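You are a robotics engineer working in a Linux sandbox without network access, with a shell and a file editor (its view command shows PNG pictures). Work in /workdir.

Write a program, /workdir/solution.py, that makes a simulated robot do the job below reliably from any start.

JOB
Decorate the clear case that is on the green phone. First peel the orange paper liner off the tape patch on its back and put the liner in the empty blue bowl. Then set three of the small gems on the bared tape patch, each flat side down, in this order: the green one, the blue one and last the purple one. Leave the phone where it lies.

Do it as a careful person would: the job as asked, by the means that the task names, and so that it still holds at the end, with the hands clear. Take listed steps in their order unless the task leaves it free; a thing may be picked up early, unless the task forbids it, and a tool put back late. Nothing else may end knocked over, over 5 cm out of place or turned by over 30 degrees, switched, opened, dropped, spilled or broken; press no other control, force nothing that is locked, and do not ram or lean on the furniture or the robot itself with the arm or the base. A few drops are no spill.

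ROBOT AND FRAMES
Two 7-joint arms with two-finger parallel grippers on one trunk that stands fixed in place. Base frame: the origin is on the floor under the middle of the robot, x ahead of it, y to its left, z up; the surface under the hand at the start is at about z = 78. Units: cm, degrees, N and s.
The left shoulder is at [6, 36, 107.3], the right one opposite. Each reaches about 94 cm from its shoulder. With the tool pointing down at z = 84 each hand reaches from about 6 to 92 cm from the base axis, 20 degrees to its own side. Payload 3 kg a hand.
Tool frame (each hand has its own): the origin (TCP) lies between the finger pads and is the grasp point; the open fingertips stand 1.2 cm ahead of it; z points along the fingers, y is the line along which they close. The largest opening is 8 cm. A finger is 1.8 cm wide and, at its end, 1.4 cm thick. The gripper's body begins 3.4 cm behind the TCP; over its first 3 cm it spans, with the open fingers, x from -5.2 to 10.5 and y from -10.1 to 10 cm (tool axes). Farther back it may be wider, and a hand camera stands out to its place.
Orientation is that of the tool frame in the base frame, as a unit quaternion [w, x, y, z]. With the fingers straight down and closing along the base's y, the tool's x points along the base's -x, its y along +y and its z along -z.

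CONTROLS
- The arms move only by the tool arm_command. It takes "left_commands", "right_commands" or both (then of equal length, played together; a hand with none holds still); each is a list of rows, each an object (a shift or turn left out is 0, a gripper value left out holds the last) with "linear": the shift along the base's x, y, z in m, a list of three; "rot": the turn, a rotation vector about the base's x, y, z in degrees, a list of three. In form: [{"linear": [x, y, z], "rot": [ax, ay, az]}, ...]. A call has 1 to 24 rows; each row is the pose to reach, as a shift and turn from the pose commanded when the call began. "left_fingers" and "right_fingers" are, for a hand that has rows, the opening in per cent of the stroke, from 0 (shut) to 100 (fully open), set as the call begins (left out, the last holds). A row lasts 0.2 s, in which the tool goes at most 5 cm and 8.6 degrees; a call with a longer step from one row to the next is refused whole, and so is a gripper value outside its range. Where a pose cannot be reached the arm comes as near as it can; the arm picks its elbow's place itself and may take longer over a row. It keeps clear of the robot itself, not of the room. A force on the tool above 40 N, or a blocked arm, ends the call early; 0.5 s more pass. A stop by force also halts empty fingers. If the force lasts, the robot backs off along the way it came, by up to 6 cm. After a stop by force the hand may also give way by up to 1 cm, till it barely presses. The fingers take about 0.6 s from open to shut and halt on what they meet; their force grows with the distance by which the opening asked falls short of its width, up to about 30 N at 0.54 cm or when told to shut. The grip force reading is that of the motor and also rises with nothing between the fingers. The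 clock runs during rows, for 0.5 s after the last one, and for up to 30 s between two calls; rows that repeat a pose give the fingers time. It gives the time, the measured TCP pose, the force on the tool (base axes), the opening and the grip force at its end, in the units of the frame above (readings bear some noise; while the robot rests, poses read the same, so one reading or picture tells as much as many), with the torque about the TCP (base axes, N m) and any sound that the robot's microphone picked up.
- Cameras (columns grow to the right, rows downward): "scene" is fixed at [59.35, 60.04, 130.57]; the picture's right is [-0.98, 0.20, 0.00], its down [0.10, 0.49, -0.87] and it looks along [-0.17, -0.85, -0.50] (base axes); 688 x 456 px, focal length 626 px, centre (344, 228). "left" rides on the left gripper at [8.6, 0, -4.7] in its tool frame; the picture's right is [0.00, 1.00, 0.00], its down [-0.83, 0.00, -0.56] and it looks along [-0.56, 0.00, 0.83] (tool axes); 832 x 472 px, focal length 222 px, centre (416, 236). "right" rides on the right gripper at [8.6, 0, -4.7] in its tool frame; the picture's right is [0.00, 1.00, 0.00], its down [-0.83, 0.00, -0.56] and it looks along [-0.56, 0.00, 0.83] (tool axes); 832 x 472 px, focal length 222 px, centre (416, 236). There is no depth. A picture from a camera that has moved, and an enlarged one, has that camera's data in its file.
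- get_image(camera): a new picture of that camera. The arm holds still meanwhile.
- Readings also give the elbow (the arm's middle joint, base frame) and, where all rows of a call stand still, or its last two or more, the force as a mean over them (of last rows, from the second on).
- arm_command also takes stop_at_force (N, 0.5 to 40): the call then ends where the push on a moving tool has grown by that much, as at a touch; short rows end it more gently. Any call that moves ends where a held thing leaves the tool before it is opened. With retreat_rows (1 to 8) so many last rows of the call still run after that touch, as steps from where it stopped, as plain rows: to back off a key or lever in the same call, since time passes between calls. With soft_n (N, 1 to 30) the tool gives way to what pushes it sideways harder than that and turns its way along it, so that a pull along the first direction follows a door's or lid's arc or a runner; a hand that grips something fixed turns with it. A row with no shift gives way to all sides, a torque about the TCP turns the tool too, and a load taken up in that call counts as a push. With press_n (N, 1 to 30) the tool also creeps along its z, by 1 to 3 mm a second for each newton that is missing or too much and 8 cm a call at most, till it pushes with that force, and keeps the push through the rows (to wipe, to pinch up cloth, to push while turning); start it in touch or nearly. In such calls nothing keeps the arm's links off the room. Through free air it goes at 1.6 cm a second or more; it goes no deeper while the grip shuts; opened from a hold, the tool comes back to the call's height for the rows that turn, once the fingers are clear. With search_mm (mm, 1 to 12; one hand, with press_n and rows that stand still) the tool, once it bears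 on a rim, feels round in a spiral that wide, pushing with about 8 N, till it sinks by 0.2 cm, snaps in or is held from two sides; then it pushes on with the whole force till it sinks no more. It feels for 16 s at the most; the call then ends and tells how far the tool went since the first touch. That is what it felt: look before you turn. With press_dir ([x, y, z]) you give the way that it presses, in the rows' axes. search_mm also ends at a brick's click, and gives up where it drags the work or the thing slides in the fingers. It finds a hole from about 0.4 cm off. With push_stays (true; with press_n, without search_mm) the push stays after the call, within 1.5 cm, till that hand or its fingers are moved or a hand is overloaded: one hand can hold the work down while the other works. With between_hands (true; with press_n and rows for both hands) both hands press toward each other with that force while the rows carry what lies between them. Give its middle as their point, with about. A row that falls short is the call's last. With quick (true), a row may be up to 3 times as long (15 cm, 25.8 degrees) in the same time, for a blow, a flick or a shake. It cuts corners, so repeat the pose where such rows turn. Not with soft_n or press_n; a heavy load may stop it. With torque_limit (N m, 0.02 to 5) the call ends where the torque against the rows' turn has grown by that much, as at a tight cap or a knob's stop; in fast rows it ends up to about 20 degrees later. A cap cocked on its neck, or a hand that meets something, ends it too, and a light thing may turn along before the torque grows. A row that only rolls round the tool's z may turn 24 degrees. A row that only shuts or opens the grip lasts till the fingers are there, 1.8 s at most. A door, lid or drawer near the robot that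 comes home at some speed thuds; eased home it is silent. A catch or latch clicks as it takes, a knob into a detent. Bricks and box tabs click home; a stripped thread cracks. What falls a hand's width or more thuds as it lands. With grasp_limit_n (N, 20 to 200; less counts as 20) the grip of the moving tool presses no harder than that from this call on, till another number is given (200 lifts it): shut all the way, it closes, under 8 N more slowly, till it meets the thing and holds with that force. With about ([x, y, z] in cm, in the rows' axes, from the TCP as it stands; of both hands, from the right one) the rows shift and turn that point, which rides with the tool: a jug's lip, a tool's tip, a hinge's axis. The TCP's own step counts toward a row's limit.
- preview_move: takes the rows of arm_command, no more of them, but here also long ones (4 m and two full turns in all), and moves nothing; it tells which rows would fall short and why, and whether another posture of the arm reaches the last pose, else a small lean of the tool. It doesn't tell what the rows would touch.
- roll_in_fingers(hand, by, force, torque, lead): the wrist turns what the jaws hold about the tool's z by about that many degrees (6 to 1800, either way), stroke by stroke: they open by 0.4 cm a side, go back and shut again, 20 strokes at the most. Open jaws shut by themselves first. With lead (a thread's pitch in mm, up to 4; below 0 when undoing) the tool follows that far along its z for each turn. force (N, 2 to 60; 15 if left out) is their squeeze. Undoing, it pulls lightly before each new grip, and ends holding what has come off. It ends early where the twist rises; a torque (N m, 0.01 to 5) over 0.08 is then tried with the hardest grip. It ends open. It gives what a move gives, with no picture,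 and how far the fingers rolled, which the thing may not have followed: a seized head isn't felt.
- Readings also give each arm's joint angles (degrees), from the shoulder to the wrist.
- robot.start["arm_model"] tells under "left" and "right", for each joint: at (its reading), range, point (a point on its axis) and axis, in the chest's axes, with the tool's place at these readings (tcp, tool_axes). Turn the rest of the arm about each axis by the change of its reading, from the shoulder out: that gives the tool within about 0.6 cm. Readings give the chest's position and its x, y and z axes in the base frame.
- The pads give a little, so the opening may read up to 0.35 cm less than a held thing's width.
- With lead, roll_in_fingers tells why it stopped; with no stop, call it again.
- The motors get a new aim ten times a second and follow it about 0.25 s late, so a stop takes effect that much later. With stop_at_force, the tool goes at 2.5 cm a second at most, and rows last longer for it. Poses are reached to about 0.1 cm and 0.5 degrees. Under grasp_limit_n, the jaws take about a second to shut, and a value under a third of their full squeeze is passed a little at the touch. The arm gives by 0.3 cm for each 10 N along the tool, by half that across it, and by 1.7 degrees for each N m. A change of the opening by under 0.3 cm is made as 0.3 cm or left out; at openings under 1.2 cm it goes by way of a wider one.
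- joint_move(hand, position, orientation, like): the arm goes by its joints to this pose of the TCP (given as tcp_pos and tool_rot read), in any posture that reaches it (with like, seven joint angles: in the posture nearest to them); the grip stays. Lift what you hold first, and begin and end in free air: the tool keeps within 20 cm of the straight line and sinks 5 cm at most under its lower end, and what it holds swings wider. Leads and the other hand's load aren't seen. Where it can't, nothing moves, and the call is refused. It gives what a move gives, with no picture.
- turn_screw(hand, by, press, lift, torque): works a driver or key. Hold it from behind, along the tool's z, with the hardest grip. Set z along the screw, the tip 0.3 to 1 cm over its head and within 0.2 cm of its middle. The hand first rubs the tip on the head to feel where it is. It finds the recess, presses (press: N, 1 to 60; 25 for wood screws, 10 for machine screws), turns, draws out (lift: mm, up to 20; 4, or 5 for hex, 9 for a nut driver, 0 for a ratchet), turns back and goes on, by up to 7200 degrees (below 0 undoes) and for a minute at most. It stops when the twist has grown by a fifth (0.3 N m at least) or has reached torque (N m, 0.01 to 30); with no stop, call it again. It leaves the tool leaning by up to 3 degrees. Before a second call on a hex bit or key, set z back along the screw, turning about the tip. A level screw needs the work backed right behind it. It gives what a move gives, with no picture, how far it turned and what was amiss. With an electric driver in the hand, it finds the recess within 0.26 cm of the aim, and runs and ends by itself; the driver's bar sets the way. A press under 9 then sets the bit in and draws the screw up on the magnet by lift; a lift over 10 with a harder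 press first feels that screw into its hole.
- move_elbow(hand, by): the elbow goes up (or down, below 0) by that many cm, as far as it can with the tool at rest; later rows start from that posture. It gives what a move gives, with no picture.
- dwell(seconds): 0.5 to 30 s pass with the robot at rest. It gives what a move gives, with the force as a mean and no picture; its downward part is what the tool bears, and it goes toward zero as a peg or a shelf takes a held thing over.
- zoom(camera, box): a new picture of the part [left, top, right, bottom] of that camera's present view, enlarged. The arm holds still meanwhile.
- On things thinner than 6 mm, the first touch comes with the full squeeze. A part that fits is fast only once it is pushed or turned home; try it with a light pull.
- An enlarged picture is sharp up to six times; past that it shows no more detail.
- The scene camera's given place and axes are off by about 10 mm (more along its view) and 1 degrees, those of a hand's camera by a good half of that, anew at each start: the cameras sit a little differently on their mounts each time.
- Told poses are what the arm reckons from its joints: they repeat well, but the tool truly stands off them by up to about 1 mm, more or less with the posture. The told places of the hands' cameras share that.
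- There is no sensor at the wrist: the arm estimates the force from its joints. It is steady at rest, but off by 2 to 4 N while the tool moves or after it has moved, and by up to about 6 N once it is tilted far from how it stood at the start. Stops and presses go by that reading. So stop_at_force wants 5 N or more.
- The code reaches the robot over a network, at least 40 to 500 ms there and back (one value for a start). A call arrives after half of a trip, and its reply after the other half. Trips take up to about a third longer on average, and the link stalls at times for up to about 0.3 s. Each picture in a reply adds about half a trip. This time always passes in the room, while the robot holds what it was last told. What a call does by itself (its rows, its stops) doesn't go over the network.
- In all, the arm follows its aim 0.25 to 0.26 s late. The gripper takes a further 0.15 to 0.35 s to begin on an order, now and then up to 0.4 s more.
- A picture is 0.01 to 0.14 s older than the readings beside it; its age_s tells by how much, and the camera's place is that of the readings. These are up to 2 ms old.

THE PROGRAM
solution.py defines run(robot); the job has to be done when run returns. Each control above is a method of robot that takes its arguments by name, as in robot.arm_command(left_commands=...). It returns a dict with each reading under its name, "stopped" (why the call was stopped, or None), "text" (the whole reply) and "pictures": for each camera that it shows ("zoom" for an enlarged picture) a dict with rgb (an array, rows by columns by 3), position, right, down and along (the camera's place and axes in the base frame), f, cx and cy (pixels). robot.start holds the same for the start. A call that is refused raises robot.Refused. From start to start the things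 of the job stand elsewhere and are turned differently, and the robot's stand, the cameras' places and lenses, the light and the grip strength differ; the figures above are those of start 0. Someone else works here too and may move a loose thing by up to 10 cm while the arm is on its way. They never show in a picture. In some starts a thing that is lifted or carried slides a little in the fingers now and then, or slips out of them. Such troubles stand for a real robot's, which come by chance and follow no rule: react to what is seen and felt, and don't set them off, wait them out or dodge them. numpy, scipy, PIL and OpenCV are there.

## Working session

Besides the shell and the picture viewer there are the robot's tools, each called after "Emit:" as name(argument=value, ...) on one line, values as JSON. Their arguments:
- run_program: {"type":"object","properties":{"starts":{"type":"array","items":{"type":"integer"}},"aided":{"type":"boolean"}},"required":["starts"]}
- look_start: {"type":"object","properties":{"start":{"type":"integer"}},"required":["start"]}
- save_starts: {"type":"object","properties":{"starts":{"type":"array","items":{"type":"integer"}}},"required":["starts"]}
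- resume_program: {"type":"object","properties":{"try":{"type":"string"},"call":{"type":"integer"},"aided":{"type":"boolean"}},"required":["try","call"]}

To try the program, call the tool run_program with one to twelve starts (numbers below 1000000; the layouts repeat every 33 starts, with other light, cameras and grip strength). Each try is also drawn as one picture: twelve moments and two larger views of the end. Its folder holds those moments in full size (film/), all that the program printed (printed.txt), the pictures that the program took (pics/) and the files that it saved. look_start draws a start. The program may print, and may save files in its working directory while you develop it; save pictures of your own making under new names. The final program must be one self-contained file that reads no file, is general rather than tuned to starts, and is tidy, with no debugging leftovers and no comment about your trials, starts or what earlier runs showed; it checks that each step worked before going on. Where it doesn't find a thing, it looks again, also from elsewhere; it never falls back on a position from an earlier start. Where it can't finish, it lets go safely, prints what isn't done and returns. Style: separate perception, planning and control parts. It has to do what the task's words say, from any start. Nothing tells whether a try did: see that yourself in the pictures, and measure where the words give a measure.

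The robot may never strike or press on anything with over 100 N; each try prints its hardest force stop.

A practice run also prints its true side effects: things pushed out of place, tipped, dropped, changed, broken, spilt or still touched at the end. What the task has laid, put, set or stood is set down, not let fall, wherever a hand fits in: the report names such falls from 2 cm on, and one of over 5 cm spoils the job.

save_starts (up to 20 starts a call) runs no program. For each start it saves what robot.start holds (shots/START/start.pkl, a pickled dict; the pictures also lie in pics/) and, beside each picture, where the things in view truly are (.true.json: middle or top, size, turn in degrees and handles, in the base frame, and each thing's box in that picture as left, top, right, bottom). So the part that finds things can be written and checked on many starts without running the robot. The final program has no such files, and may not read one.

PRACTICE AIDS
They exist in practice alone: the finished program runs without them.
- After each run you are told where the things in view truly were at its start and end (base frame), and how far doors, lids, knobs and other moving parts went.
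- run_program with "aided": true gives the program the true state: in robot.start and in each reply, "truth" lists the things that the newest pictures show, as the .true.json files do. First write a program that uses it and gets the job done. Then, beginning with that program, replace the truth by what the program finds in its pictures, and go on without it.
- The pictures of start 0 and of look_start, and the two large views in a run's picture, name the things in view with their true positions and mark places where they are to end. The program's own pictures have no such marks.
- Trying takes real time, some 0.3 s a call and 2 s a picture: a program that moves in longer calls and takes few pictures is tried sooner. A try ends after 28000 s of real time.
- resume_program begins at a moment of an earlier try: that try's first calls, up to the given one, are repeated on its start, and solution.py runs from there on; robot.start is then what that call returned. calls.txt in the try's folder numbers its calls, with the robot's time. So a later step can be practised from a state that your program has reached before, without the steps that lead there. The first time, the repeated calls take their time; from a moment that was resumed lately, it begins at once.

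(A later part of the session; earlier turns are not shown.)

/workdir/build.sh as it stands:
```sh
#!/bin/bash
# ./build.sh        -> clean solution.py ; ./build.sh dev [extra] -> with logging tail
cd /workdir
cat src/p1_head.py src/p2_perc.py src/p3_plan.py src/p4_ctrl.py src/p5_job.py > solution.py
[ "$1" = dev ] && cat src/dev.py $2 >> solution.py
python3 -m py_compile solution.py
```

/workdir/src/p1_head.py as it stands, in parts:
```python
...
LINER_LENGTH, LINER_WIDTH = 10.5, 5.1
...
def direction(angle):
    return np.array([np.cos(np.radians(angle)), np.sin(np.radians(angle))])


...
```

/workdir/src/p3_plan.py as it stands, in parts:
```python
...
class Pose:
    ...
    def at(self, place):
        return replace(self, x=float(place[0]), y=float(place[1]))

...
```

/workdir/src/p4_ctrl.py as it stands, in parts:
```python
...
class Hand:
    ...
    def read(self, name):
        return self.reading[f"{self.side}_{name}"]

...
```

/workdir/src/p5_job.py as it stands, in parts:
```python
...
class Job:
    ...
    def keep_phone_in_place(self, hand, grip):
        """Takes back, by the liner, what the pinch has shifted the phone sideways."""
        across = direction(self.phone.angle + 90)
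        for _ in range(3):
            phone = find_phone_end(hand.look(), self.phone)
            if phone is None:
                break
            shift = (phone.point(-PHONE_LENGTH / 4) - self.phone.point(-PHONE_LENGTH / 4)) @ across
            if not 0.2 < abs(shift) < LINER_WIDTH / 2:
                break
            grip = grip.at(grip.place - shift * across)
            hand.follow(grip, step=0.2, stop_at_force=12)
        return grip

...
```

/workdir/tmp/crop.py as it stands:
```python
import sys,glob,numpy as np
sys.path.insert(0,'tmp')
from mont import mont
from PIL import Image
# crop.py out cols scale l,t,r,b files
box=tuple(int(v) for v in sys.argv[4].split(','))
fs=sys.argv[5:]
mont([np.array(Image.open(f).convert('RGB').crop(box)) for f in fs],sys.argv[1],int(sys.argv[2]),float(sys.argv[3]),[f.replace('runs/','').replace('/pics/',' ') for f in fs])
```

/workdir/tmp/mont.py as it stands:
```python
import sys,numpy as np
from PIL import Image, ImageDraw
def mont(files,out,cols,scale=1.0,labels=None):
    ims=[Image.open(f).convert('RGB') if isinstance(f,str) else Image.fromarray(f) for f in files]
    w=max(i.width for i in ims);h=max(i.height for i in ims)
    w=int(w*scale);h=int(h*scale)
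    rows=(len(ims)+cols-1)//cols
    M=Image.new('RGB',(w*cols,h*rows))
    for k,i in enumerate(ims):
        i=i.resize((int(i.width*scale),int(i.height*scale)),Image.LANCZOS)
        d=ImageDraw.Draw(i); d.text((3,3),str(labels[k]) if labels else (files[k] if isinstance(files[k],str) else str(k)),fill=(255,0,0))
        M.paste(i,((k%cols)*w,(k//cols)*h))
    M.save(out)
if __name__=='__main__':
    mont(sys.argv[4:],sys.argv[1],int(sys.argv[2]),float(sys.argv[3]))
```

```bash
cd /workdir && for s in 9 16; do echo == $s; grep -n "40 N\|above" -B4 -A2 runs/032_start$s/log.txt | cut -c1-200 | head -16; done; echo == 12; sed -n '/> grip_liner/,/> lay_liner/p' runs/032_start12/log.txt | cut -c1-170; grep ^PHONE runs/032_start12/log.txt | cut -c1-60
```

```text
== 9
124-PHONE [64.8, 5.2, 78.5] -83.0 seen [64.68  5.15] 6.3 15.3 7.7 off -1.27
125-  172.0 r n6   -> 60.50,4.69,80.43 y6 l-0.0 gap 1.5 gf 1.1 F [0.3, -0.2, -0.6]  
126-> check_load ['right', 'green']
127-  173.0 r n2  {'stop_at_force': 8} -> 60.53,4.76,79.81 y6 l-0.1 gap 1.5 gf 1.4 F [0.0, 0.9, -0.9]  
128:  177.7 r n24  {'stop_at_force': 5} -> 60.57,4.65,79.01 y6 l-0.1 gap 1.5 gf 1.2 F [-0.7, -0.9, -1.4] ight hand): the force on the tool passed its limit at 40 N (the readin 
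129-  179.1 r n4  {'press_n': 4} -> 60.59,4.66,78.99 y6 l-0.0 gap 1.5 gf 1.7 F [-2.8, -3.0, 5.3]  
130-  181.2 r n4 op2.05  -> 60.58,4.66,78.99 y6 l-0.1 gap 1.98 gf 0.1 F [0.1, -1.8, -1.3]  
== 16
178-END (array([64.85,  5.08]), 2.3) was [65.07  5.1 ] 2.8 [([65.1, 5.1, 78.5], -87.0)]
179-  245.7 l n2   -> 63.67,4.96,80.42 y3 l0.5 gap 1.52 gf 2.1 F [0.0, 1.1, -0.4]  
180-> check_load ['left', 'blue']
181-  246.8 l n2  {'stop_at_force': 8} -> 63.69,5.05,79.86 y3 l-0.2 gap 1.52 gf 3.0 F [0.7, 1.5, -0.4]  
182:  251.2 l n24  {'stop_at_force': 5} -> 63.66,5.05,79.03 y3 l-0.2 gap 1.52 gf 2.6 F [-0.4, 1.2, 0.4] eft hand): the force on the tool passed its limit at 40 N (the reading 
183-  252.6 l n4  {'press_n': 4} -> 63.67,5.04,79.02 y3 l-0.1 gap 1.52 gf 2.6 F [-1.0, 1.9, 4.1]  
184-  254.6 l n4 op2.05  -> 63.66,5.05,79.03 y3 l-0.2 gap 2.03 gf 0.0 F [0.9, 1.2, -0.1]  
== 12
> grip_liner ['left', Pose(x=54.83651003310676, y=4.6163201675228205, z=81.0, yaw=3.991175413131714, lean=0.0), 79.0]
  61.9 l n3  {'stop_at_force': 8} -> 54.84,4.61,79.94 y4 l-0.2 gap 6.1 gf 0.1 F [1.0, 1.9, 0.2]  
  67.3 l n24  {'stop_at_force': 5} -> 54.87,4.59,78.98 y4 l-0.2 gap 6.1 gf 0.0 F [0.2, 1.0, -0.1] eft hand): the force on the tool changed by as much as was asked; the  
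  68.8 l n4  {'press_n': 4} -> 54.88,4.59,78.97 y4 l-0.1 gap 6.1 gf 0.1 F [-1.2, 2.0, 4.2]  
  70.3 l n4  {'press_n': 7} -> 54.88,4.59,78.97 y4 l-0.1 gap 6.1 gf 0.0 F [-2.8, 3.2, 8.8]  
  71.7 l n4 op5.78  -> 54.89,4.58,78.97 y4 l0.0 gap 5.81 gf 0.6 F [-2.4, 3.4, 9.2]  
  73.2 l n4  {'press_n': 7} -> 54.89,4.58,78.97 y4 l0.0 gap 5.81 gf 1.1 F [-1.9, 2.8, 7.1]  
  74.7 l n4 op5.46  -> 54.89,4.58,78.97 y4 l0.0 gap 5.42 gf 0.1 F [-1.8, 2.6, 7.1]  
  76.2 l n4  {'press_n': 7} -> 54.89,4.58,78.97 y4 l0.0 gap 5.42 gf 0.0 F [-1.9, 2.6, 7.0]  
  77.6 l n4 op5.14  -> 54.91,4.57,78.97 y4 l0.1 gap 5.23 gf 4.0 F [-1.4, 2.2, 7.4]  
  79.1 l n4  {'press_n': 7} -> 54.91,4.56,78.97 y4 l0.1 gap 5.23 gf 3.8 F [-1.3, 2.1, 7.4]  
  80.8 l n4 op4.82  -> 54.91,4.54,79.01 y4 l0.1 gap 4.92 gf 1.0 F [0.8, 0.9, 1.1] ft hand): the held thing left the tool; the commanded pose is now the  
  82.2 l n4  {'press_n': 7} -> 54.92,4.53,79.00 y4 l0.1 gap 4.78 gf 2.1 F [-1.6, 2.8, 7.2]  
  84.6 l n4 op4.50  -> 54.91,4.52,79.00 y4 l0.1 gap 4.61 gf 0.0 F [-0.8, 2.3, 7.5]  
  86.1 l n4  {'press_n': 7} -> 54.91,4.52,79.00 y4 l0.1 gap 4.61 gf 0.1 F [-0.9, 2.4, 7.6]  
  88.7 l n4 op4.18  -> 54.90,4.50,79.00 y4 l0.1 gap 4.27 gf 0.1 F [-1.1, 2.0, 6.0]  
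  90.2 l n4  {'press_n': 7} -> 54.90,4.50,79.00 y4 l0.2 gap 4.27 gf 0.0 F [-1.6, 2.6, 8.0]  
  92.4 l n4 op3.86  -> 54.87,4.47,78.97 y4 l0.1 gap 3.82 gf 0.1 F [-2.3, 2.2, 8.8]  
  93.9 l n4  {'press_n': 7} -> 54.88,4.47,78.97 y4 l0.1 gap 3.84 gf 0.1 F [-3.2, 1.5, 7.1]  
  95.4 l n4 op3.54  -> 54.87,4.48,78.97 y4 l0.1 gap 3.55 gf 0.5 F [-1.2, 1.6, 6.5]  
  96.9 l n4   -> 54.89,4.69,79.07 y4 l0.0 gap 3.55 gf 0.5 F [0.2, 0.2, 0.7]  
  98.2 l n3   -> 54.86,4.55,79.26 y4 l0.1 gap 3.55 gf 0.1 F [-0.5, 0.6, 0.3]  
  99.4 l n3   -> 55.62,4.76,79.23 y4 l0.0 gap 3.55 gf 0.3 F [0.3, -0.6, -0.7]  
  102.9 l n7 op0.00  -> 55.59,4.66,79.22 y4 l0.0 gap 0.17 gf 18.0 F [0.7, -0.7, -0.7]  
> check_load ['left', 'liner']
END (array([59.72,  5.97]), -1.5) was [59.84  5.07] 4.3 [([60.0, 6.1, 78.5], -91.0)]
  105.3 l n7  {'stop_at_force': 12} -> 55.70,3.41,79.31 y4 l0.0 gap 0.17 gf 17.5 F [0.5, 1.9, 0.8]  
END (array([58.36,  7.84]), 24.0) was [59.84  5.07] 4.3 [([60.0, 6.1, 78.5], -91.0)]
  108.1 l n9  {'stop_at_force': 12} -> 55.83,1.82,79.23 y4 l0.0 gap 0.17 gf 17.7 F [1.5, 1.4, 1.0]  
END None was [59.84  5.07] 4.3 [([60.0, 6.1, 78.5], -91.0)]
  113.9 l n24   -> 60.71,2.14,86.07 y4 l0.0 gap 0.17 gf 17.6 F [-0.1, 0.4, 0.1]  
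  118.3 l n19   -> 63.88,2.32,92.29 y4 l0.0 gap 0.17 gf 17.6 F [-0.1, 1.2, -0.8]  
> check_load ['left', 'liner']
> lay_liner_in_bowl ['left']
PHONE [59.9, 5.1, 78.5] -86.0 seen [59.39  4.6 ] 4.1 14.9 7.
PHONE [59.9, 5.1, 78.5] -86.0 seen [59.85  5.03] 4.3 15.3 7.
PHONE [59.9, 5.1, 78.5] -86.0 seen [59.8   5.44] 4.4 15.5 7.
PHONE [59.9, 5.1, 78.5] -86.0 seen [59.85  4.98] 4.3 15.2 7.
PHONE [59.9, 5.1, 78.5] -86.0 seen [59.84  5.07] 4.3 15.3 7.
PHONE [60.0, 6.1, 78.5] -91.0 seen [59.89  6.04] -1.5 15.3 7
PHONE [60.0, 6.1, 78.5] -91.0 seen [59.87  6.04] -1.4 15.3 7
PHONE [60.0, 6.0, 78.5] -91.0 seen [59.89  6.03] -1.5 15.3 7
PHONE [59.9, 6.0, 78.5] -91.0 seen [59.91  5.92] -1.7 15.2 7
PHONE [59.9, 6.0, 78.5] -91.0 seen [59.91  5.92] -1.7 15.3 7
```

```bash
cd /workdir && echo == 15; sed -n "/> set_gem \['purple/,\$p" runs/032_start15/log.txt | cut -c1-150 | head -44; echo == 16; sed -n "/> set_gem \['green/,/> take_gem/p" runs/032_start16/log.txt | cut -c1-150
```

```text
== 15
> set_gem ['purple']
  236.6 l n9 op2.70  -> 37.12,2.73,90.95 y-47 l-0.3 gap 2.71 gf 0.0 F [-1.5, -1.1, 1.5]  
> sight_gem ['left', 'purple']
GEM purple [37.25  2.67] err fwd/side 0.05 0.01 tilt 0
  238.7 l n5   -> 37.23,2.67,84.52 y-67 l-0.1 gap 2.71 gf 0.0 F [-3.5, -0.2, 1.4]  
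> sight_gem ['left', 'purple']
GEM purple [37.25  2.67] err fwd/side 0.05 0.03 tilt 0
> take_gem ['left', 'purple', Pose(x=37.24744392202166, y=2.667015421216453, z=78.0, yaw=-66.84767554669511, lean=0.0)]
  240.1 l n2   -> 37.33,2.73,79.97 y-67 l0.2 gap 2.71 gf 0.1 F [-2.2, -1.2, 1.7]  
  241.3 l n3  {'stop_at_force': 8} -> 37.22,2.66,78.94 y-67 l-0.1 gap 2.71 gf 0.0 F [-2.6, -1.1, 0.2]  
  246.0 l n24  {'stop_at_force': 5} -> 37.20,2.61,78.04 y-67 l0.2 gap 2.71 gf 0.1 F [-2.8, -0.3, 2.2] eft hand): the force on the tool changed by as m
  247.4 l n4  {'press_n': 4} -> 37.19,2.60,78.03 y-67 l0.2 gap 2.67 gf 0.2 F [-2.8, 0.4, 4.6]  
  248.8 l n4 op2.35  -> 37.19,2.60,78.03 y-67 l0.2 gap 2.38 gf 0.0 F [-2.9, 0.0, 2.0]  
  250.2 l n4 op2.00  -> 37.19,2.60,78.03 y-67 l0.2 gap 1.98 gf 0.0 F [-3.0, 0.0, 2.0]  
  251.6 l n4 op1.65  -> 37.19,2.60,78.03 y-67 l0.2 gap 1.68 gf 0.0 F [-2.9, 0.0, 1.9]  
  253.0 l n4 op2.05  -> 37.19,2.60,78.03 y-67 l0.2 gap 2.08 gf 0.1 F [-3.0, 0.0, 2.0]  
  255.0 l n7   -> 37.32,2.67,78.64 y-67 l0.2 gap 2.08 gf 0.1 F [-2.5, -0.6, -0.3]  
  256.4 l n4 op2.07  -> 37.32,2.66,78.63 y-67 l0.2 gap 2.08 gf 0.0 F [-2.4, -0.6, -0.2]  
  258.2 l n4 op1.42  -> 37.32,2.66,78.63 y-67 l0.2 gap 1.39 gf 0.0 F [-2.3, -0.6, -0.3]  
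  259.6 l n4 op1.55  -> 37.32,2.66,78.63 y-67 l0.2 gap 1.39 gf 0.0 F [-2.3, -0.6, -0.2]  
  260.8 l n3   -> 37.17,2.67,78.36 y-67 l-0.6 gap 1.39 gf 0.0 F [-1.9, -0.3, 0.9]  
  264.4 l n15   -> 37.26,2.75,78.01 y-67 l0.0 gap 1.39 gf 0.3 F [-3.3, 2.2, 7.1]  
  265.4 l n2   -> 37.26,2.75,78.01 y-67 l0.0 gap 1.39 gf 0.2 F [-3.2, 2.0, 6.9]  
  267.6 l n8   -> 37.25,2.67,80.24 y-67 l0.0 gap 1.39 gf 0.0 F [-2.3, -1.4, 0.7]  
> check_load ['left', 'purple']
SHOWS False 0.0 []
TROUBLE in check_load the fingers missed the purple gem
TROUBLE in take_gem the fingers missed the purple gem
TROUBLE in set_gem the fingers missed the purple gem
  269.5 l n4 op2.70  -> 37.26,2.63,80.25 y-67 l0.3 gap 2.67 gf 0.0 F [-1.7, -1.5, 1.3]  
  271.3 l n6   -> 37.25,2.66,88.85 y-67 l0.3 gap 2.67 gf 0.0 F [-2.8, -1.1, 0.0]  
> set_gem ['purple']
  272.9 l n5 op2.70  -> 37.21,2.61,90.99 y-47 l0.2 gap 2.67 gf 0.0 F [-3.8, 0.5, -0.1]  
> sight_gem ['left', 'purple']
GEM purple [44.62  2.09] err fwd/side -0.05 0.08 tilt 0
TROUBLE in set_gem the purple gem has moved
> set_gem ['purple']
  274.6 l n4 op2.70  -> 44.71,2.14,91.08 y-41 l-0.5 gap 2.67 gf 0.0 F [-2.2, -1.1, 1.5]  
> sight_gem ['left', 'purple']
GEM purple [44.68  2.04] err fwd/side 0.03 0.08 tilt 0
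  276.3 l n3   -> 44.59,1.98,84.48 y-41 l0.1 gap 2.67 gf 0.0 F [-2.1, -0.2, 1.4]  
> sight_gem ['left', 'purple']
GEM purple [44.69  2.02] err fwd/side 0.05 0.08 tilt 0
> take_gem ['left', 'purple', Pose(x=44.68894875082631, y=2.0231948046779564, z=78.0, yaw=-41.280745665606744, lean=0.0)]
== 16
> set_gem ['green']
  134.5 l n16   -> 43.98,47.97,118.04 y-30 l-0.1 gap 3.16 gf 0.1 F [0.4, 0.6, 0.1]  
  138.6 r n17 op2.70  -> 75.25,-5.26,90.96 y24 l-0.1 gap 2.69 gf 0.1 F [-0.7, -0.8, -0.5]  
> sight_gem ['right', 'green']
GEM green [75.38 -5.24] err fwd/side 0.09 0.02 tilt 0
  140.3 r n3   -> 75.39,-5.24,84.62 y24 l-0.0 gap 2.69 gf 0.0 F [0.4, -1.6, 0.5]  
> sight_gem ['right', 'green']
GEM green [76.75 -7.76] err fwd/side -0.3 2.91 tilt 0
TROUBLE in set_gem the green gem has moved
  141.8 r n3   -> 75.41,-5.23,88.83 y24 l-0.0 gap 2.69 gf 0.1 F [0.3, -1.7, -1.0]  
> set_gem ['green']
  143.0 r n3 op2.70  -> 76.78,-7.75,91.00 y22 l0.1 gap 2.69 gf 0.0 F [-0.8, -2.1, 1.4]  
> sight_gem ['right', 'green']
GEM green [ 79.84 -12.9 ] err fwd/side 0.08 0.08 tilt 0
TROUBLE in set_gem the green gem has moved
> set_gem ['green']
  144.8 r n4 op2.70  -> 79.83,-12.97,90.93 y17 l-0.1 gap 2.69 gf 0.1 F [0.9, -0.1, 0.2]  
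> sight_gem ['right', 'green']
GEM green [ 79.88 -12.88] err fwd/side 0.11 0.09 tilt 0
  148.3 r n11   -> 79.90,-12.85,84.51 y77 l0.2 gap 2.69 gf 0.0 F [1.0, -2.8, 0.5]  
> sight_gem ['right', 'green']
GEM green [ 79.83 -12.97] err fwd/side 0.03 -0.03 tilt 0
> take_gem ['right', 'green', Pose(x=79.83358620933376, y=-12.972630715923737, z=78.0, yaw=77.37472265993347, lean=0.0)]
```

```bash
cd /workdir && ls runs/032_start9; grep -n "40 N" runs/032_start9/calls.txt | cut -c1-700; grep -h "hardest\|limit at" runs/0*/printed.txt | cut -c1-300 | sort | uniq -c | sort -rn | head; grep -h "limit at" runs/0*/log.txt | sed 's/.*limit at/limit at/' | sort | uniq -c
```

```text
calls.txt
film
film.png
log.txt
pics
printed.txt
solution.py
     16   NOTE ['stops so far: 1, the hardest at 40 N']
      4   NOTE ['stops so far: 2, the hardest at 58 N']
      1 shut t 57.7 p [61.74, -8.37, 79.73] F [-1.0, -1.1, 2.4] gap 0.0 gf 6.1 t hand): the force on the tool passed its limit at 58 N (t
      1 shut t 17.4 p [66.31, -0.29, 80.36] F [1.6, -0.1, 1.5] T [0.03, 0.14, 0.24] gap 1.86 gf 3.4 stop stopped in row 1 (left hand): the force on the tool passed its limit at 83 N (the readings are from after the stop); the commanded pose is now the measured one
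      1 shut t 16.8 p [61.82, -8.32, 79.74] F [0.0, -2.3, 2.0] gap 0.27 gf 0.0 t hand): the force on the tool passed its limit at 40 N (t
      1 shut t 14.0 p [64.12, -0.41, 80.42] F [0.8, -0.4, 0.3] T [0.07, -0.04, 0.03] gap 1.41 gf 0.1 stop stopped in row 1 (left hand): the force on the tool passed its limit at 68 N (the readings are from after the stop); the commanded pose is now the measured one
      1 limit at 40 N (the readin 
      3 limit at 40 N (the reading 
      1 limit at 40 N (the readings 
```

```bash
cd /workdir && grep -n "get_image" runs/032_start12/calls.txt | sed -n '15,24p' | cut -c1-100; ls runs/032_start12/pics/*left.png | tr '\n' ' ' | sed 's#runs/032_start12/pics/##g'
```

```text
33:33 46.0 s get_image
36:36 53.8 s get_image
38:38 56.8 s get_image
40:40 59.3 s get_image
65:65 103.1 s get_image
67:67 105.4 s get_image
69:69 108.3 s get_image
73:73 122.0 s get_image
80:80 135.4 s get_image
82:82 138.8 s get_image
000_left.png 003_left.png 006_left.png 008_left.png 010_left.png 013_left.png 015_left.png 017_left.png 020_left.png 043_left.png 046_left.png 048_left.png 081_left.png 083_left.png 085_left.png 091_left.png 099_left.png 102_left.png 104_left.png 107_left.png 133_left.png 135_left.png 144_left.png 
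```

```bash
cd /workdir && python3 tmp/crop.py tmp/m.png 3 1.3 236,130,596,472 runs/032_start12/pics/{081,083,085}_left.png
```

```text
(no output)
```

View /workdir/tmp/m.png

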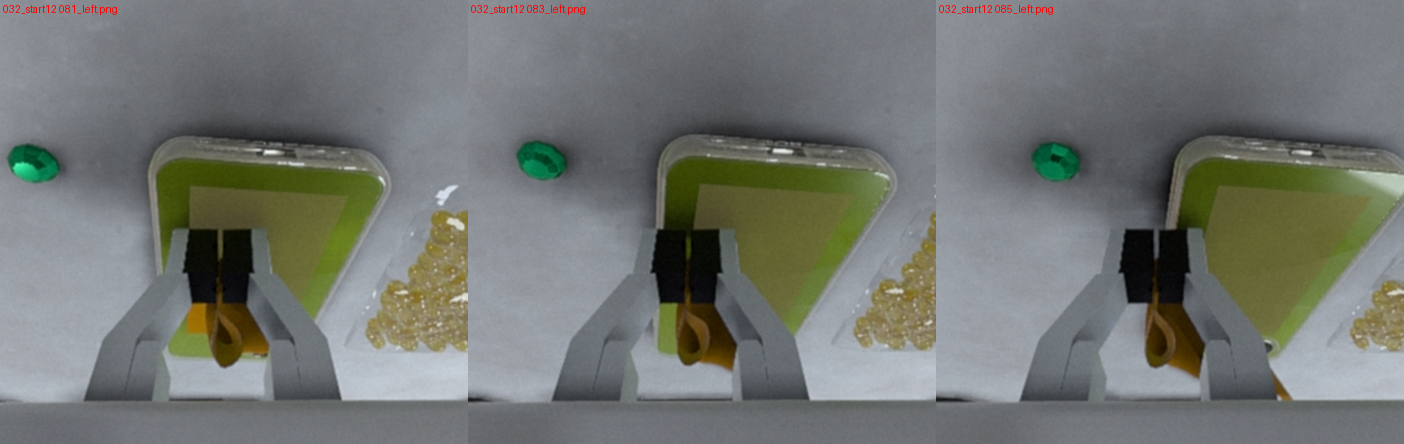

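```bash
cd /workdir && python3 - <<'E'
def sub(f,a,b):
    s=open(f).read(); assert s.count(a)==1,(f,a,s.count(a)); open(f,'w').write(s.replace(a,b))
J='src/p5_job.py'
sub(J,'''        """Takes back, by the liner, what the pinch has shifted the phone sideways."""
        across = direction(self.phone.angle + 90)
        for _ in range(3):
''','''        """Takes back, by the liner, what the pinch has shifted the phone sideways, while it follows."""
        across, most = direction(self.phone.angle + 90), LINER_WIDTH / 2
        for _ in range(3):
''')
sub(J,'''            if not 0.2 < abs(shift) < LINER_WIDTH / 2:
                break
            grip = grip.at(grip.place - shift * across)
''','''            if not 0.2 < abs(shift) < most:
                break
            grip, most = grip.at(grip.place - shift * across), 0.8 * abs(shift)
''')
E
./build.sh dev
```

```text
(no output)
```

Emit:
run_program(starts=[18,19,20,21,22,23,24], aided=true)

```text
start 18: the program ran to its end; ended at 354 s after 210 calls; force stops 0; side effects: none; picture: runs/033_start18/film.png
truly, at the start (base frame, cm): orange tape liner middle [68.6, -0.1, 79.0], its own corners [[63.1, 2.1, 79.0], [63.5, -3.0, 79.0], [74.0, -2.2, 79.0], [73.6, 2.9, 79.0]], 100% lying open; soaking bowl middle [45.1, -26.1, 81.0], turned -51.0 degrees; flat-back gem middle [72.8, -9.4, 78.2], turned 136.0 degrees; taped case back top [68.7, 0.0, 79.0], turned -86.0 degrees; flat-back gem middle [31.5, 10.6, 78.2], turned -75.0 degrees; flat-back gem middle [58.9, 6.8, 78.2], turned 54.0 degrees; denim phone case middle [72.0, -33.5, 78.9], turned -89.0 degrees; yellow backdrop board middle [71.5, -38.5, 78.2], turned -91.0 degrees; denim pocket middle [67.2, -46.1, 78.6],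 its own corners [[63.0, -42.6, 78.5], [62.3, -48.6, 78.5], [67.2, -49.8, 78.8], [68.1, -42.6, 78.7]], 77% lying open; spoon middle [60.5, 36.0, 78.9], turned -82.0 degrees; brass jeans button middle [77.0, -46.5, 78.6], turned -90.0 degrees; bead bowl middle [74.0, 36.0, 80.8], turned -90.0 degrees; water bead pouch middle [69.7, 11.4, 78.6]; loaded glue stick middle [69.8, -66.4, 90.7], slid to 0.0 (shut 0.0, open 4.6); glue gun switch middle [75.6, -65.4, 89.0], slid to -0.0 (shut 0.0, open 0.8); glue gun middle [73.2, -65.8, 84.2], turned 10.0 degrees
truly, at the end (base frame, cm): orange tape liner middle [44.7, -26.2, 80.0], its own corners [[40.5, -26.0, 80.6], [40.9, -26.3, 79.5], [49.4, -28.7, 80.3], [49.2, -23.6, 80.0]], 68% lying open; soaking bowl middle [45.1, -26.1, 81.0], turned -51.0 degrees; flat-back gem middle [65.8, -0.3, 79.3], turned 112.0 degrees; taped case back top [68.9, -0.1, 79.0], turned -87.0 degrees; flat-back gem middle [68.7, -0.2, 79.3], turned -119.0 degrees; flat-back gem middle [71.5, 0.0, 79.3], turned 82.0 degrees; loaded glue stick middle [69.8, -66.4, 90.7], slid to 0.0 (shut 0.0, open 4.6); glue gun plug middle [60.0, -79.2, 93.4], turned 180.0 degrees
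truly, parts that move: loaded glue stick slides from 0 (shut) to 46 (open) mm: 0 at the start, 0 to 0 on the way, 0 at the end; glue gun switch slides from 0 (shut) to 8 (open) mm: -0 at the start, -0 to -0 on the way, -0 at the end; rubber roll turns from 0 (shut) to 360 (open) degrees: 0 at the start, 0 to 0 on the way, 0 at the end; phone power key slides from 0 (shut) to 0 (open) mm: -0 at the start, -0 to -0 on the way, -0 at the end; power key cover slides from 0 (shut) to 1 (open) mm: -0 at the start, -0 to -0 on the way, -0 at the end
Trying again: the fingers missed the blue gem.
Trying again: the blue gem has moved.
The liner is in the bowl and the gems are on the tape.

start 19: the program ran to its end; ended at 343 s after 192 calls; force stops 0; side effects: gem tipped; picture: runs/033_start19/film.png
truly, at the start (base frame, cm): orange tape liner middle [63.6, -0.1, 79.0], its own corners [[58.1, 2.1, 79.0], [58.5, -3.0, 79.0], [69.0, -2.2, 79.0], [68.6, 2.9, 79.0]], 100% lying open; soaking bowl middle [38.7, -33.4, 81.0], turned -158.0 degrees; flat-back gem middle [72.4, -9.6, 78.2], turned -122.0 degrees; taped case back top [63.7, 0.0, 79.0], turned -86.0 degrees; flat-back gem middle [31.4, 2.3, 78.2], turned -25.0 degrees; flat-back gem middle [33.7, -1.2, 78.2], turned -99.0 degrees; water bead pouch middle [64.7, 11.4, 78.6]; denim phone case middle [67.0, -33.5, 78.9], turned -89.0 degrees; bead bowl middle [69.0, 36.0, 80.8], turned -90.0 degrees; clear phone case middle [64.9, 0.1, 78.5], turned -86.0 degrees; phone middle [64.9, 0.1, 78.5], turned -86.0 degrees; yellow backdrop board middle [66.5, -38.5, 78.2], turned -91.0 degrees; denim pocket middle [62.2, -46.1, 78.6], its own corners [[58.0, -42.6, 78.5], [57.3, -48.6,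 78.5], [62.2, -49.8, 78.8], [63.1, -42.6, 78.7]], 77% lying open; spoon middle [55.5, 36.0, 78.9], turned -82.0 degrees; charging pad middle [88.0, 23.5, 78.4], turned -90.0 degrees; rubber hand roller middle [85.1, -2.1, 78.8], turned -86.0 degrees
truly, at the end (base frame, cm): orange tape liner middle [38.1, -34.0, 80.2], its own corners [[36.1, -29.8, 80.2], [34.6, -31.0, 80.8], [39.5, -38.8, 81.3], [43.1, -35.3, 80.2]], 77% lying open; soaking bowl middle [38.7, -33.4, 81.0], turned -158.0 degrees; flat-back gem middle [61.6, -0.2, 79.3], turned -141.0 degrees; taped case back top [64.5, 0.0, 79.0], turned -87.0 degrees; flat-back gem middle [64.5, -0.1, 79.3], turned -106.0 degrees; flat-back gem middle [67.2, 0.1, 79.3], turned 38.0 degrees; loaded glue stick middle [64.8, -66.4, 90.7], slid to 0.0 (shut 0.0, open 4.6); glue gun plug middle [55.0, -79.2, 93.4], turned 180.0 degrees; denim pocket middle [62.2, -46.1, 78.6], its own corners [[58.0, -42.6, 78.5], [57.3, -48.6, 78.5], [62.2, -49.8, 78.8], [63.1, -42.6, 78.7]], 77% lying open; spoon middle [55.5, 36.0, 78.9], turned -82.0 degrees
truly, parts that move: rubber roll turns from 0 (shut) to 360 (open) degrees: 0 at the start, 0 to 0 on the way, 0 at the end; phone power key slides from 0 (shut) to 0 (open) mm: -0 at the start, -0 to -0 on the way, -0 at the end; loaded glue stick slides from 0 (shut) to 46 (open) mm: 0 at the start, 0 to 0 on the way, 0 at the end; glue gun switch slides from 0 (shut) to 8 (open) mm: -0 at the start, -0 to -0 on the way, -0 at the end; glue gun trigger slides from 0 (shut) to 11 (open) mm: -0 at the start, -0 to -0 on the way, -0 at the end; phone volume up key slides from 0 (shut) to 0 (open) mm: -0 at the start, -0 to -0 on the way, -0 at the end; phone volume down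 key slides from 0 (shut) to 0 (open) mm: -0 at the start, -0 to -0 on the way, -0 at the end
The liner is in the bowl and the gems are on the tape.

start 20: the program ran to its end; ended at 390 s after 213 calls; force stops 0; side effects: none; picture: runs/033_start20/film.png
truly, at the start (base frame, cm): orange tape liner middle [58.6, 4.9, 79.0], its own corners [[53.1, 7.1, 79.0], [53.5, 2.0, 79.0], [64.0, 2.8, 79.0], [63.6, 7.9, 79.0]], 100% lying open; soaking bowl middle [25.8, -11.4, 81.0], turned -169.0 degrees; flat-back gem middle [59.8, -2.3, 78.2], turned 117.0 degrees; taped case back top [58.7, 5.0, 79.0], turned -86.0 degrees; flat-back gem middle [48.5, 15.2, 78.2], turned 75.0 degrees; flat-back gem middle [24.8, 4.5, 78.2], turned -97.0 degrees; spoon middle [50.5, 41.0, 78.9], turned -82.0 degrees; denim phone case middle [62.0, -28.5, 78.9], turned -89.0 degrees; water bead pouch middle [59.7, 16.4, 78.6]; bead bowl middle [64.0, 41.0, 80.8], turned -90.0 degrees; yellow backdrop board middle [61.5, -33.5, 78.2], turned -91.0 degrees; clear phone case middle [59.9, 5.1, 78.5], turned -86.0 degrees; phone middle [59.9, 5.1, 78.5], turned -86.0 degrees; denim pocket middle [57.2, -41.1, 78.6], its own corners [[53.0, -37.6, 78.5], [52.3, -43.6, 78.5], [57.2, -44.8, 78.8], [58.1, -37.6, 78.7]], 77% lying open; brass jeans button middle [67.0, -41.5, 78.6], turned -90.0 degrees; flat-back gem middle [82.1, -13.1, 78.6], turned -39.0 degrees
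truly, at the end (base frame, cm): orange tape liner middle [26.4, -10.8, 81.2], its own corners [[25.1, -6.9, 83.2], [25.1, -6.3, 80.6], [25.1, -15.1, 78.7], [29.4, -15.4, 81.5]], 52% lying open; soaking bowl middle [25.8, -11.4, 81.0], turned -169.0 degrees; flat-back gem middle [55.3, 4.8, 79.3], turned 90.0 degrees; taped case back top [58.3, 4.9, 79.0], turned -90.0 degrees; flat-back gem middle [58.1, 4.9, 79.3], turned 108.0 degrees; flat-back gem middle [61.0, 5.0, 79.3], turned -147.0 degrees; loaded glue stick middle [59.8, -61.4, 90.7], slid to 0.0 (shut 0.0, open 4.6); glue gun plug middle [50.0, -74.2, 93.4], turned 180.0 degrees; glue gun middle [63.2, -60.8, 84.2], turned 10.0 degrees; spoon middle [50.5, 41.0, 78.9], turned -82.0 degrees; denim pocket middle [57.2, -41.1, 78.6], its own corners [[53.0, -37.6, 78.5], [52.3, -43.6, 78.5], [57.2, -44.8, 78.8], [58.1, -37.6, 78.7]], 77% lying open; glue gun trigger middle [64.2, -60.6, 82.7], slid to -0.0 (shut 0.0, open 1.1); bead bowl middle [64.0, 41.0, 80.8], turned -90.0 degrees
truly, parts that move: glue gun switch slides from 0 (shut) to 8 (open) mm: -0 at the start, -0 to -0 on the way, -0 at the end; rubber roll turns from 0 (shut) to 360 (open) degrees: 0 at the start, 0 to 0 on the way, 0 at the end; phone power key slides from 0 (shut) to 0 (open) mm: -0 at the start, -0 to -0 on the way, -0 at the end; glue gun trigger slides from 0 (shut) to 11 (open) mm: -0 at the start, -0 to -0 on the way, -0 at the end; phone volume down key slides from 0 (shut) to 0 (open) mm: -0 at the start, -0 to -0 on the way, -0 at the end; power key cover slides from 0 (shut) to 1 (open) mm: -0 at the start, -0 to -0 on the way, -0 at the end; loaded glue stick slides from 0 (shut) to 46 (open) mm: 0 at the start,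 0 to 0 on the way, 0 at the end
Trying again: the fingers missed the green gem.
Trying again: the green gem has moved.
The liner is in the bowl and the gems are on the tape.

start 21: the program ran to its end; ended at 376 s after 183 calls; force stops 0; side effects: none; picture: runs/033_start21/film.png
truly, at the start (base frame, cm): orange tape liner middle [68.6, -0.1, 79.0], its own corners [[63.1, 2.1, 79.0], [63.5, -3.0, 79.0], [74.0, -2.2, 79.0], [73.6, 2.9, 79.0]], 100% lying open; soaking bowl middle [40.1, 0.9, 81.0], turned 96.0 degrees; flat-back gem middle [55.1, -7.3, 78.2], turned 114.0 degrees; taped case back top [68.7, 0.0, 79.0], turned -86.0 degrees; flat-back gem middle [43.3, 23.3, 78.2], turned -68.0 degrees; flat-back gem middle [36.6, 13.5, 78.2], turned 115.0 degrees; spoon middle [60.5, 36.0, 78.9], turned -82.0 degrees; bead bowl middle [74.0, 36.0, 80.8], turned -90.0 degrees; clear phone case middle [69.9, 0.1, 78.5], turned -86.0 degrees; phone middle [69.9, 0.1, 78.5], turned -86.0 degrees; denim phone case middle [72.0, -33.5, 78.9], turned -89.0 degrees; water bead pouch middle [69.7, 11.4, 78.6]; yellow backdrop board middle [71.5, -38.5, 78.2], turned -91.0 degrees; dry beads jar lid middle [91.0, 39.0, 83.0], turned -90.0 degrees; rubber roll middle [90.5, -8.5, 79.3], turned to 0.0 degrees (shut 0.0, open 360.0); denim pocket middle [67.2, -46.1, 78.6], its own corners [[63.0, -42.6, 78.5], [62.3, -48.6, 78.5], [67.2, -49.8, 78.8], [68.1, -42.6, 78.7]], 77% lying open
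truly, at the end (base frame, cm): orange tape liner middle [40.2, 1.3, 80.8], its own corners [[37.7, -0.5, 79.2], [37.2, -1.9, 79.3], [45.5, 2.5, 81.9], [42.0, 6.3, 82.2]], 72% lying open; soaking bowl middle [40.1, 0.9, 81.0], turned 96.0 degrees; flat-back gem middle [65.2, -0.4, 79.3], turned 86.0 degrees; taped case back top [68.2, -0.1, 79.0], turned -86.0 degrees; flat-back gem middle [68.2, -0.2, 79.3], turned -123.0 degrees; flat-back gem middle [71.1, 0.0, 79.3], turned 158.0 degrees; loaded glue stick middle [69.8, -66.4, 90.7], slid to 0.0 (shut 0.0, open 4.6); glue gun plug middle [60.0, -79.2, 93.4], turned 180.0 degrees
truly, parts that move: rubber roll turns from 0 (shut) to 360 (open) degrees: 0 at the start, 0 to 0 on the way, 0 at the end; loaded glue stick slides from 0 (shut) to 46 (open) mm: 0 at the start, 0 to 0 on the way, 0 at the end; phone power key slides from 0 (shut) to 0 (open) mm: -0 at the start, -0 to -0 on the way, -0 at the end; power key cover slides from 0 (shut) to 1 (open) mm: -0 at the start, -0 to -0 on the way, -0 at the end
The liner is in the bowl and the gems are on the tape.

start 22: the program ran to its end; ended at 348 s after 186 calls; force stops 0; side effects: none; picture: runs/033_start22/film.png
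truly, at the start (base frame, cm): orange tape liner middle [58.6, -0.1, 79.0], its own corners [[53.1, 2.1, 79.0], [53.5, -3.0, 79.0], [64.0, -2.2, 79.0], [63.6, 2.9, 79.0]], 100% lying open; soaking bowl middle [34.3, -7.2, 81.0], turned -122.0 degrees; flat-back gem middle [73.1, -12.3, 78.2], turned -108.0 degrees; taped case back top [58.7, 0.0, 79.0], turned -86.0 degrees; flat-back gem middle [24.2, 20.9, 78.2], turned 15.0 degrees; flat-back gem middle [48.6, 2.2, 78.2], turned -164.0 degrees; denim phone case middle [62.0, -33.5, 78.9], turned -89.0 degrees; bead bowl middle [64.0, 36.0, 80.8], turned -90.0 degrees; yellow backdrop board middle [61.5, -38.5, 78.2], turned -91.0 degrees; spoon middle [50.5, 36.0, 78.9], turned -82.0 degrees; dry beads jar lid middle [81.0, 39.0, 83.0], turned -90.0 degrees; water bead pouch middle [59.7, 11.4, 78.6]; flat-back gem middle [82.1, -18.1, 78.6], turned -39.0 degrees; dry beads jar middle [81.0, 39.0, 80.6], turned -90.0 degrees; flat-back gem middle [83.5, -22.3, 78.6], turned -90.0 degrees; gem dish middle [83.5, -20.0, 78.7], turned -90.0 degrees
truly, at the end (base frame, cm): orange tape liner middle [34.5, -7.6, 81.0], its own corners [[32.5, -3.4, 79.5], [29.6, -6.0, 80.1], [36.0, -12.6, 82.3], [39.7, -9.0, 82.1]], 86% lying open; soaking bowl middle [34.3, -7.2, 81.0], turned -122.0 degrees; flat-back gem middle [55.9, 0.1, 79.3], turned -125.0 degrees; taped case back top [59.0, 0.1, 79.0], turned -88.0 degrees; flat-back gem middle [58.8, 0.1, 79.3], turned -34.0 degrees; flat-back gem middle [61.7, 0.2, 79.3], turned -136.0 degrees; loaded glue stick middle [59.8, -66.4, 90.7], slid to 0.0 (shut 0.0, open 4.6); glue gun plug middle [50.0, -79.2, 93.4], turned 180.0 degrees; denim pocket middle [57.2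, -46.1, 78.6], its own corners [[53.0, -42.6, 78.5], [52.3, -48.6, 78.5], [57.2, -49.8, 78.8], [58.1, -42.6, 78.7]], 77% lying open; glue gun middle [63.2, -65.8, 84.2], turned 10.0 degrees; spoon middle [50.5, 36.0, 78.9], turned -82.0 degrees
truly, parts that move: loaded glue stick slides from 0 (shut) to 46 (open) mm: 0 at the start, 0 to 0 on the way, 0 at the end; rubber roll turns from 0 (shut) to 360 (open) degrees: 0 at the start, 0 to 0 on the way, 0 at the end; phone power key slides from 0 (shut) to 0 (open) mm: -0 at the start, -0 to -0 on the way, -0 at the end; power key cover slides from 0 (shut) to 1 (open) mm: -0 at the start, -0 to -0 on the way, -0 at the end; glue gun switch slides from 0 (shut) to 8 (open) mm: -0 at the start, -0 to -0 on the way, -0 at the end; phone volume up key slides from 0 (shut) to 0 (open) mm: -0 at the start, -0 to -0 on the way, -0 at the end; phone volume down key slides from 0 (shut) to 0 (open) mm: -0 at the start, -0 to -0 on the way, -0 at the end; volume up key cover slides from 0 (shut) to 1 (open) mm: -0 at the start, -0 to -0 on the way, -0 at the end
Trying again: the blue gem is not where it was seen.
The liner is in the bowl and the gems are on the tape.

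start 23: the program ran to its end; ended at 336 s after 181 calls; force stops 0; side effects: none; picture: runs/033_start23/film.png
truly, at the start (base frame, cm): orange tape liner middle [58.6, 4.9, 79.0], its own corners [[53.2, 7.1, 79.0], [53.5, 2.0, 79.0], [64.0, 2.8, 79.0], [63.6, 7.9, 79.0]], 100% lying open; soaking bowl middle [35.7, -24.9, 81.0], turned 148.0 degrees; flat-back gem middle [37.5, -4.0, 78.2], turned -49.0 degrees; taped case back top [58.7, 5.0, 79.0], turned -86.0 degrees; flat-back gem middle [31.1, 35.2, 78.2], turned -28.0 degrees; flat-back gem middle [29.4, 7.9, 78.2], turned 150.0 degrees; denim phone case middle [62.0, -28.5, 78.9], turned -89.0 degrees; bead bowl middle [64.0, 41.0, 80.8], turned -90.0 degrees; yellow backdrop board middle [61.5, -33.5, 78.2], turned -91.0 degrees; spoon middle [50.5, 41.0, 78.9], turned -82.0 degrees; water bead pouch middle [59.7, 16.4, 78.6]; denim pocket middle [57.2, -41.2, 78.6], its own corners [[53.0, -37.6, 78.5], [52.3, -43.6, 78.5], [57.2, -44.8, 78.8], [58.1, -37.6, 78.7]], 77% lying open; dry beads jar lid middle [81.0, 44.0, 83.0], turned -90.0 degrees; brass jeans button middle [67.0, -41.5, 78.6], turned -90.0 degrees; dry beads jar middle [81.0, 44.0, 80.6], turned -90.0 degrees; charging pad middle [83.0, 28.5, 78.4], turned -90.0 degrees
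truly, at the end (base frame, cm): orange tape liner middle [35.1, -25.1, 80.1], its own corners [[33.6, -21.1, 79.6], [33.5, -20.8, 81.3], [34.0, -30.1, 81.5], [38.7, -29.1, 80.4]], 63% lying open; soaking bowl middle [35.7, -24.9, 81.0], turned 148.0 degrees; flat-back gem middle [55.5, 5.1, 79.3], turned 5.0 degrees; taped case back top [58.5, 5.2, 79.0], turned -87.0 degrees; loaded glue stick middle [59.8, -61.4, 90.7], slid to 0.0 (shut 0.0, open 4.6); glue gun plug middle [50.0, -74.2, 93.4], turned 180.0 degrees; glue gun middle [63.2, -60.8, 84.2], turned 10.0 degrees; spoon middle [50.5, 41.0, 78.9], turned -82.0 degrees; denim pocket middle [57.2, -41.2, 78.6], its own corners [[53.0, -37.6, 78.5], [52.3, -43.6, 78.5], [57.2, -44.8, 78.8], [58.1, -37.6, 78.7]], 77% lying open; glue gun trigger middle [64.2, -60.7, 82.7], slid to -0.0 (shut 0.0, open 1.1); bead bowl middle [64.0, 41.0, 80.8], turned -90.0 degrees
truly, parts that move: glue gun switch slides from 0 (shut) to 8 (open) mm: -0 at the start, -0 to -0 on the way, -0 at the end; rubber roll turns from 0 (shut) to 360 (open) degrees: 0 at the start, 0 to 0 on the way, 0 at the end; phone power key slides from 0 (shut) to 0 (open) mm: -0 at the start, -0 to -0 on the way, -0 at the end; glue gun trigger slides from 0 (shut) to 11 (open) mm: -0 at the start, -0 to -0 on the way, -0 at the end; phone volume up key slides from 0 (shut) to 0 (open) mm: -0 at the start, -0 to -0 on the way, -0 at the end; loaded glue stick slides from 0 (shut) to 46 (open) mm: 0 at the start, 0 to 0 on the way, 0 at the end
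The liner is in the bowl and the gems are on the tape.

start 24: the program ran to its end; ended at 332 s after 187 calls; force stops 0; side effects: none; picture: runs/033_start24/film.png
truly, at the start (base frame, cm): orange tape liner middle [58.6, 4.9, 79.0], its own corners [[53.1, 7.1, 79.0], [53.5, 2.0, 79.0], [64.0, 2.8, 79.0], [63.6, 7.9, 79.0]], 100% lying open; soaking bowl middle [42.0, -2.6, 81.0], turned -19.0 degrees; flat-back gem middle [53.4, -11.3, 78.2], turned 85.0 degrees; taped case back top [58.7, 5.0, 79.0], turned -86.0 degrees; flat-back gem middle [37.9, 31.9, 78.2], turned 157.0 degrees; flat-back gem middle [29.4, 3.1, 78.2], turned -112.0 degrees; denim phone case middle [62.0, -28.5, 78.9], turned -89.0 degrees; flat-back gem middle [82.1, -13.1, 78.6], turned -39.0 degrees; rubber roll middle [80.5, -3.5, 79.3], turned to 0.0 degrees (shut 0.0, open 360.0); flat-back gem middle [83.5, -17.3, 78.6], turned -90.0 degrees; gem dish middle [83.5, -15.0, 78.7], turned -90.0 degrees; clear phone case middle [59.9, 5.1, 78.5], turned -86.0 degrees; yellow backdrop board middle [61.5, -33.5, 78.2], turned -91.0 degrees; phone middle [59.9, 5.1, 78.5], turned -86.0 degrees; spoon middle [50.5, 41.0, 78.9], turned -82.0 degrees; rubber hand roller middle [80.1, 2.9, 78.8], turned -86.0 degrees
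truly, at the end (base frame, cm): orange tape liner middle [42.5, -3.1, 81.2], its own corners [[39.8, -0.9, 79.0], [39.2, -0.3, 78.7], [43.9, -8.2, 82.8], [47.5, -4.5, 82.6]], 69% lying open; soaking bowl middle [42.0, -2.6, 81.0], turned -19.0 degrees; flat-back gem middle [55.4, 4.9, 79.3], turned -8.0 degrees; taped case back top [58.5, 5.1, 79.0], turned -86.0 degrees; flat-back gem middle [58.3, 5.1, 79.3], turned 97.0 degrees; flat-back gem middle [61.2, 5.3, 79.3], turned 171.0 degrees; loaded glue stick middle [59.8, -61.4, 90.7], slid to 0.0 (shut 0.0, open 4.6); glue gun plug middle [50.0, -74.2, 93.4], turned 180.0 degrees; glue gun middle [63.2, -60.8, 84.2], turned 10.0 degrees; spoon middle [50.5, 41.0, 78.9], turned -82.0 degrees; denim pocket middle [57.2, -41.1, 78.6], its own corners [[53.0, -37.6, 78.5], [52.3, -43.6, 78.5], [57.2, -44.8, 78.8], [58.1, -37.6, 78.7]], 77% lying open; glue gun trigger middle [64.2, -60.6, 82.7], slid to -0.0 (shut 0.0, open 1.1); bead bowl middle [64.0, 41.0, 80.8], turned -90.0 degrees
truly, parts that move: rubber roll turns from 0 (shut) to 360 (open) degrees: 0 at the start, 0 to 0 on the way, 0 at the end; loaded glue stick slides from 0 (shut) to 46 (open) mm: 0 at the start, 0 to 0 on the way, 0 at the end; phone power key slides from 0 (shut) to 0 (open) mm: -0 at the start, -0 to -0 on the way, -0 at the end; power key cover slides from 0 (shut) to 1 (open) mm: -0 at the start, -0 to -0 on the way, -0 at the end; glue gun trigger slides from 0 (shut) to 11 (open) mm: -0 at the start, -0 to -0 on the way, -0 at the end; phone volume down key slides from 0 (shut) to 0 (open) mm: -0 at the start, -0 to -0 on the way, -0 at the end; kitchen scale tare button slides from 0 (shut) to 2 (open) mm: -0 at the start,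 -0 to -0 on the way, -0 at the end
Trying again: the purple gem has moved.
The liner is in the bowl and the gems are on the tape.
```

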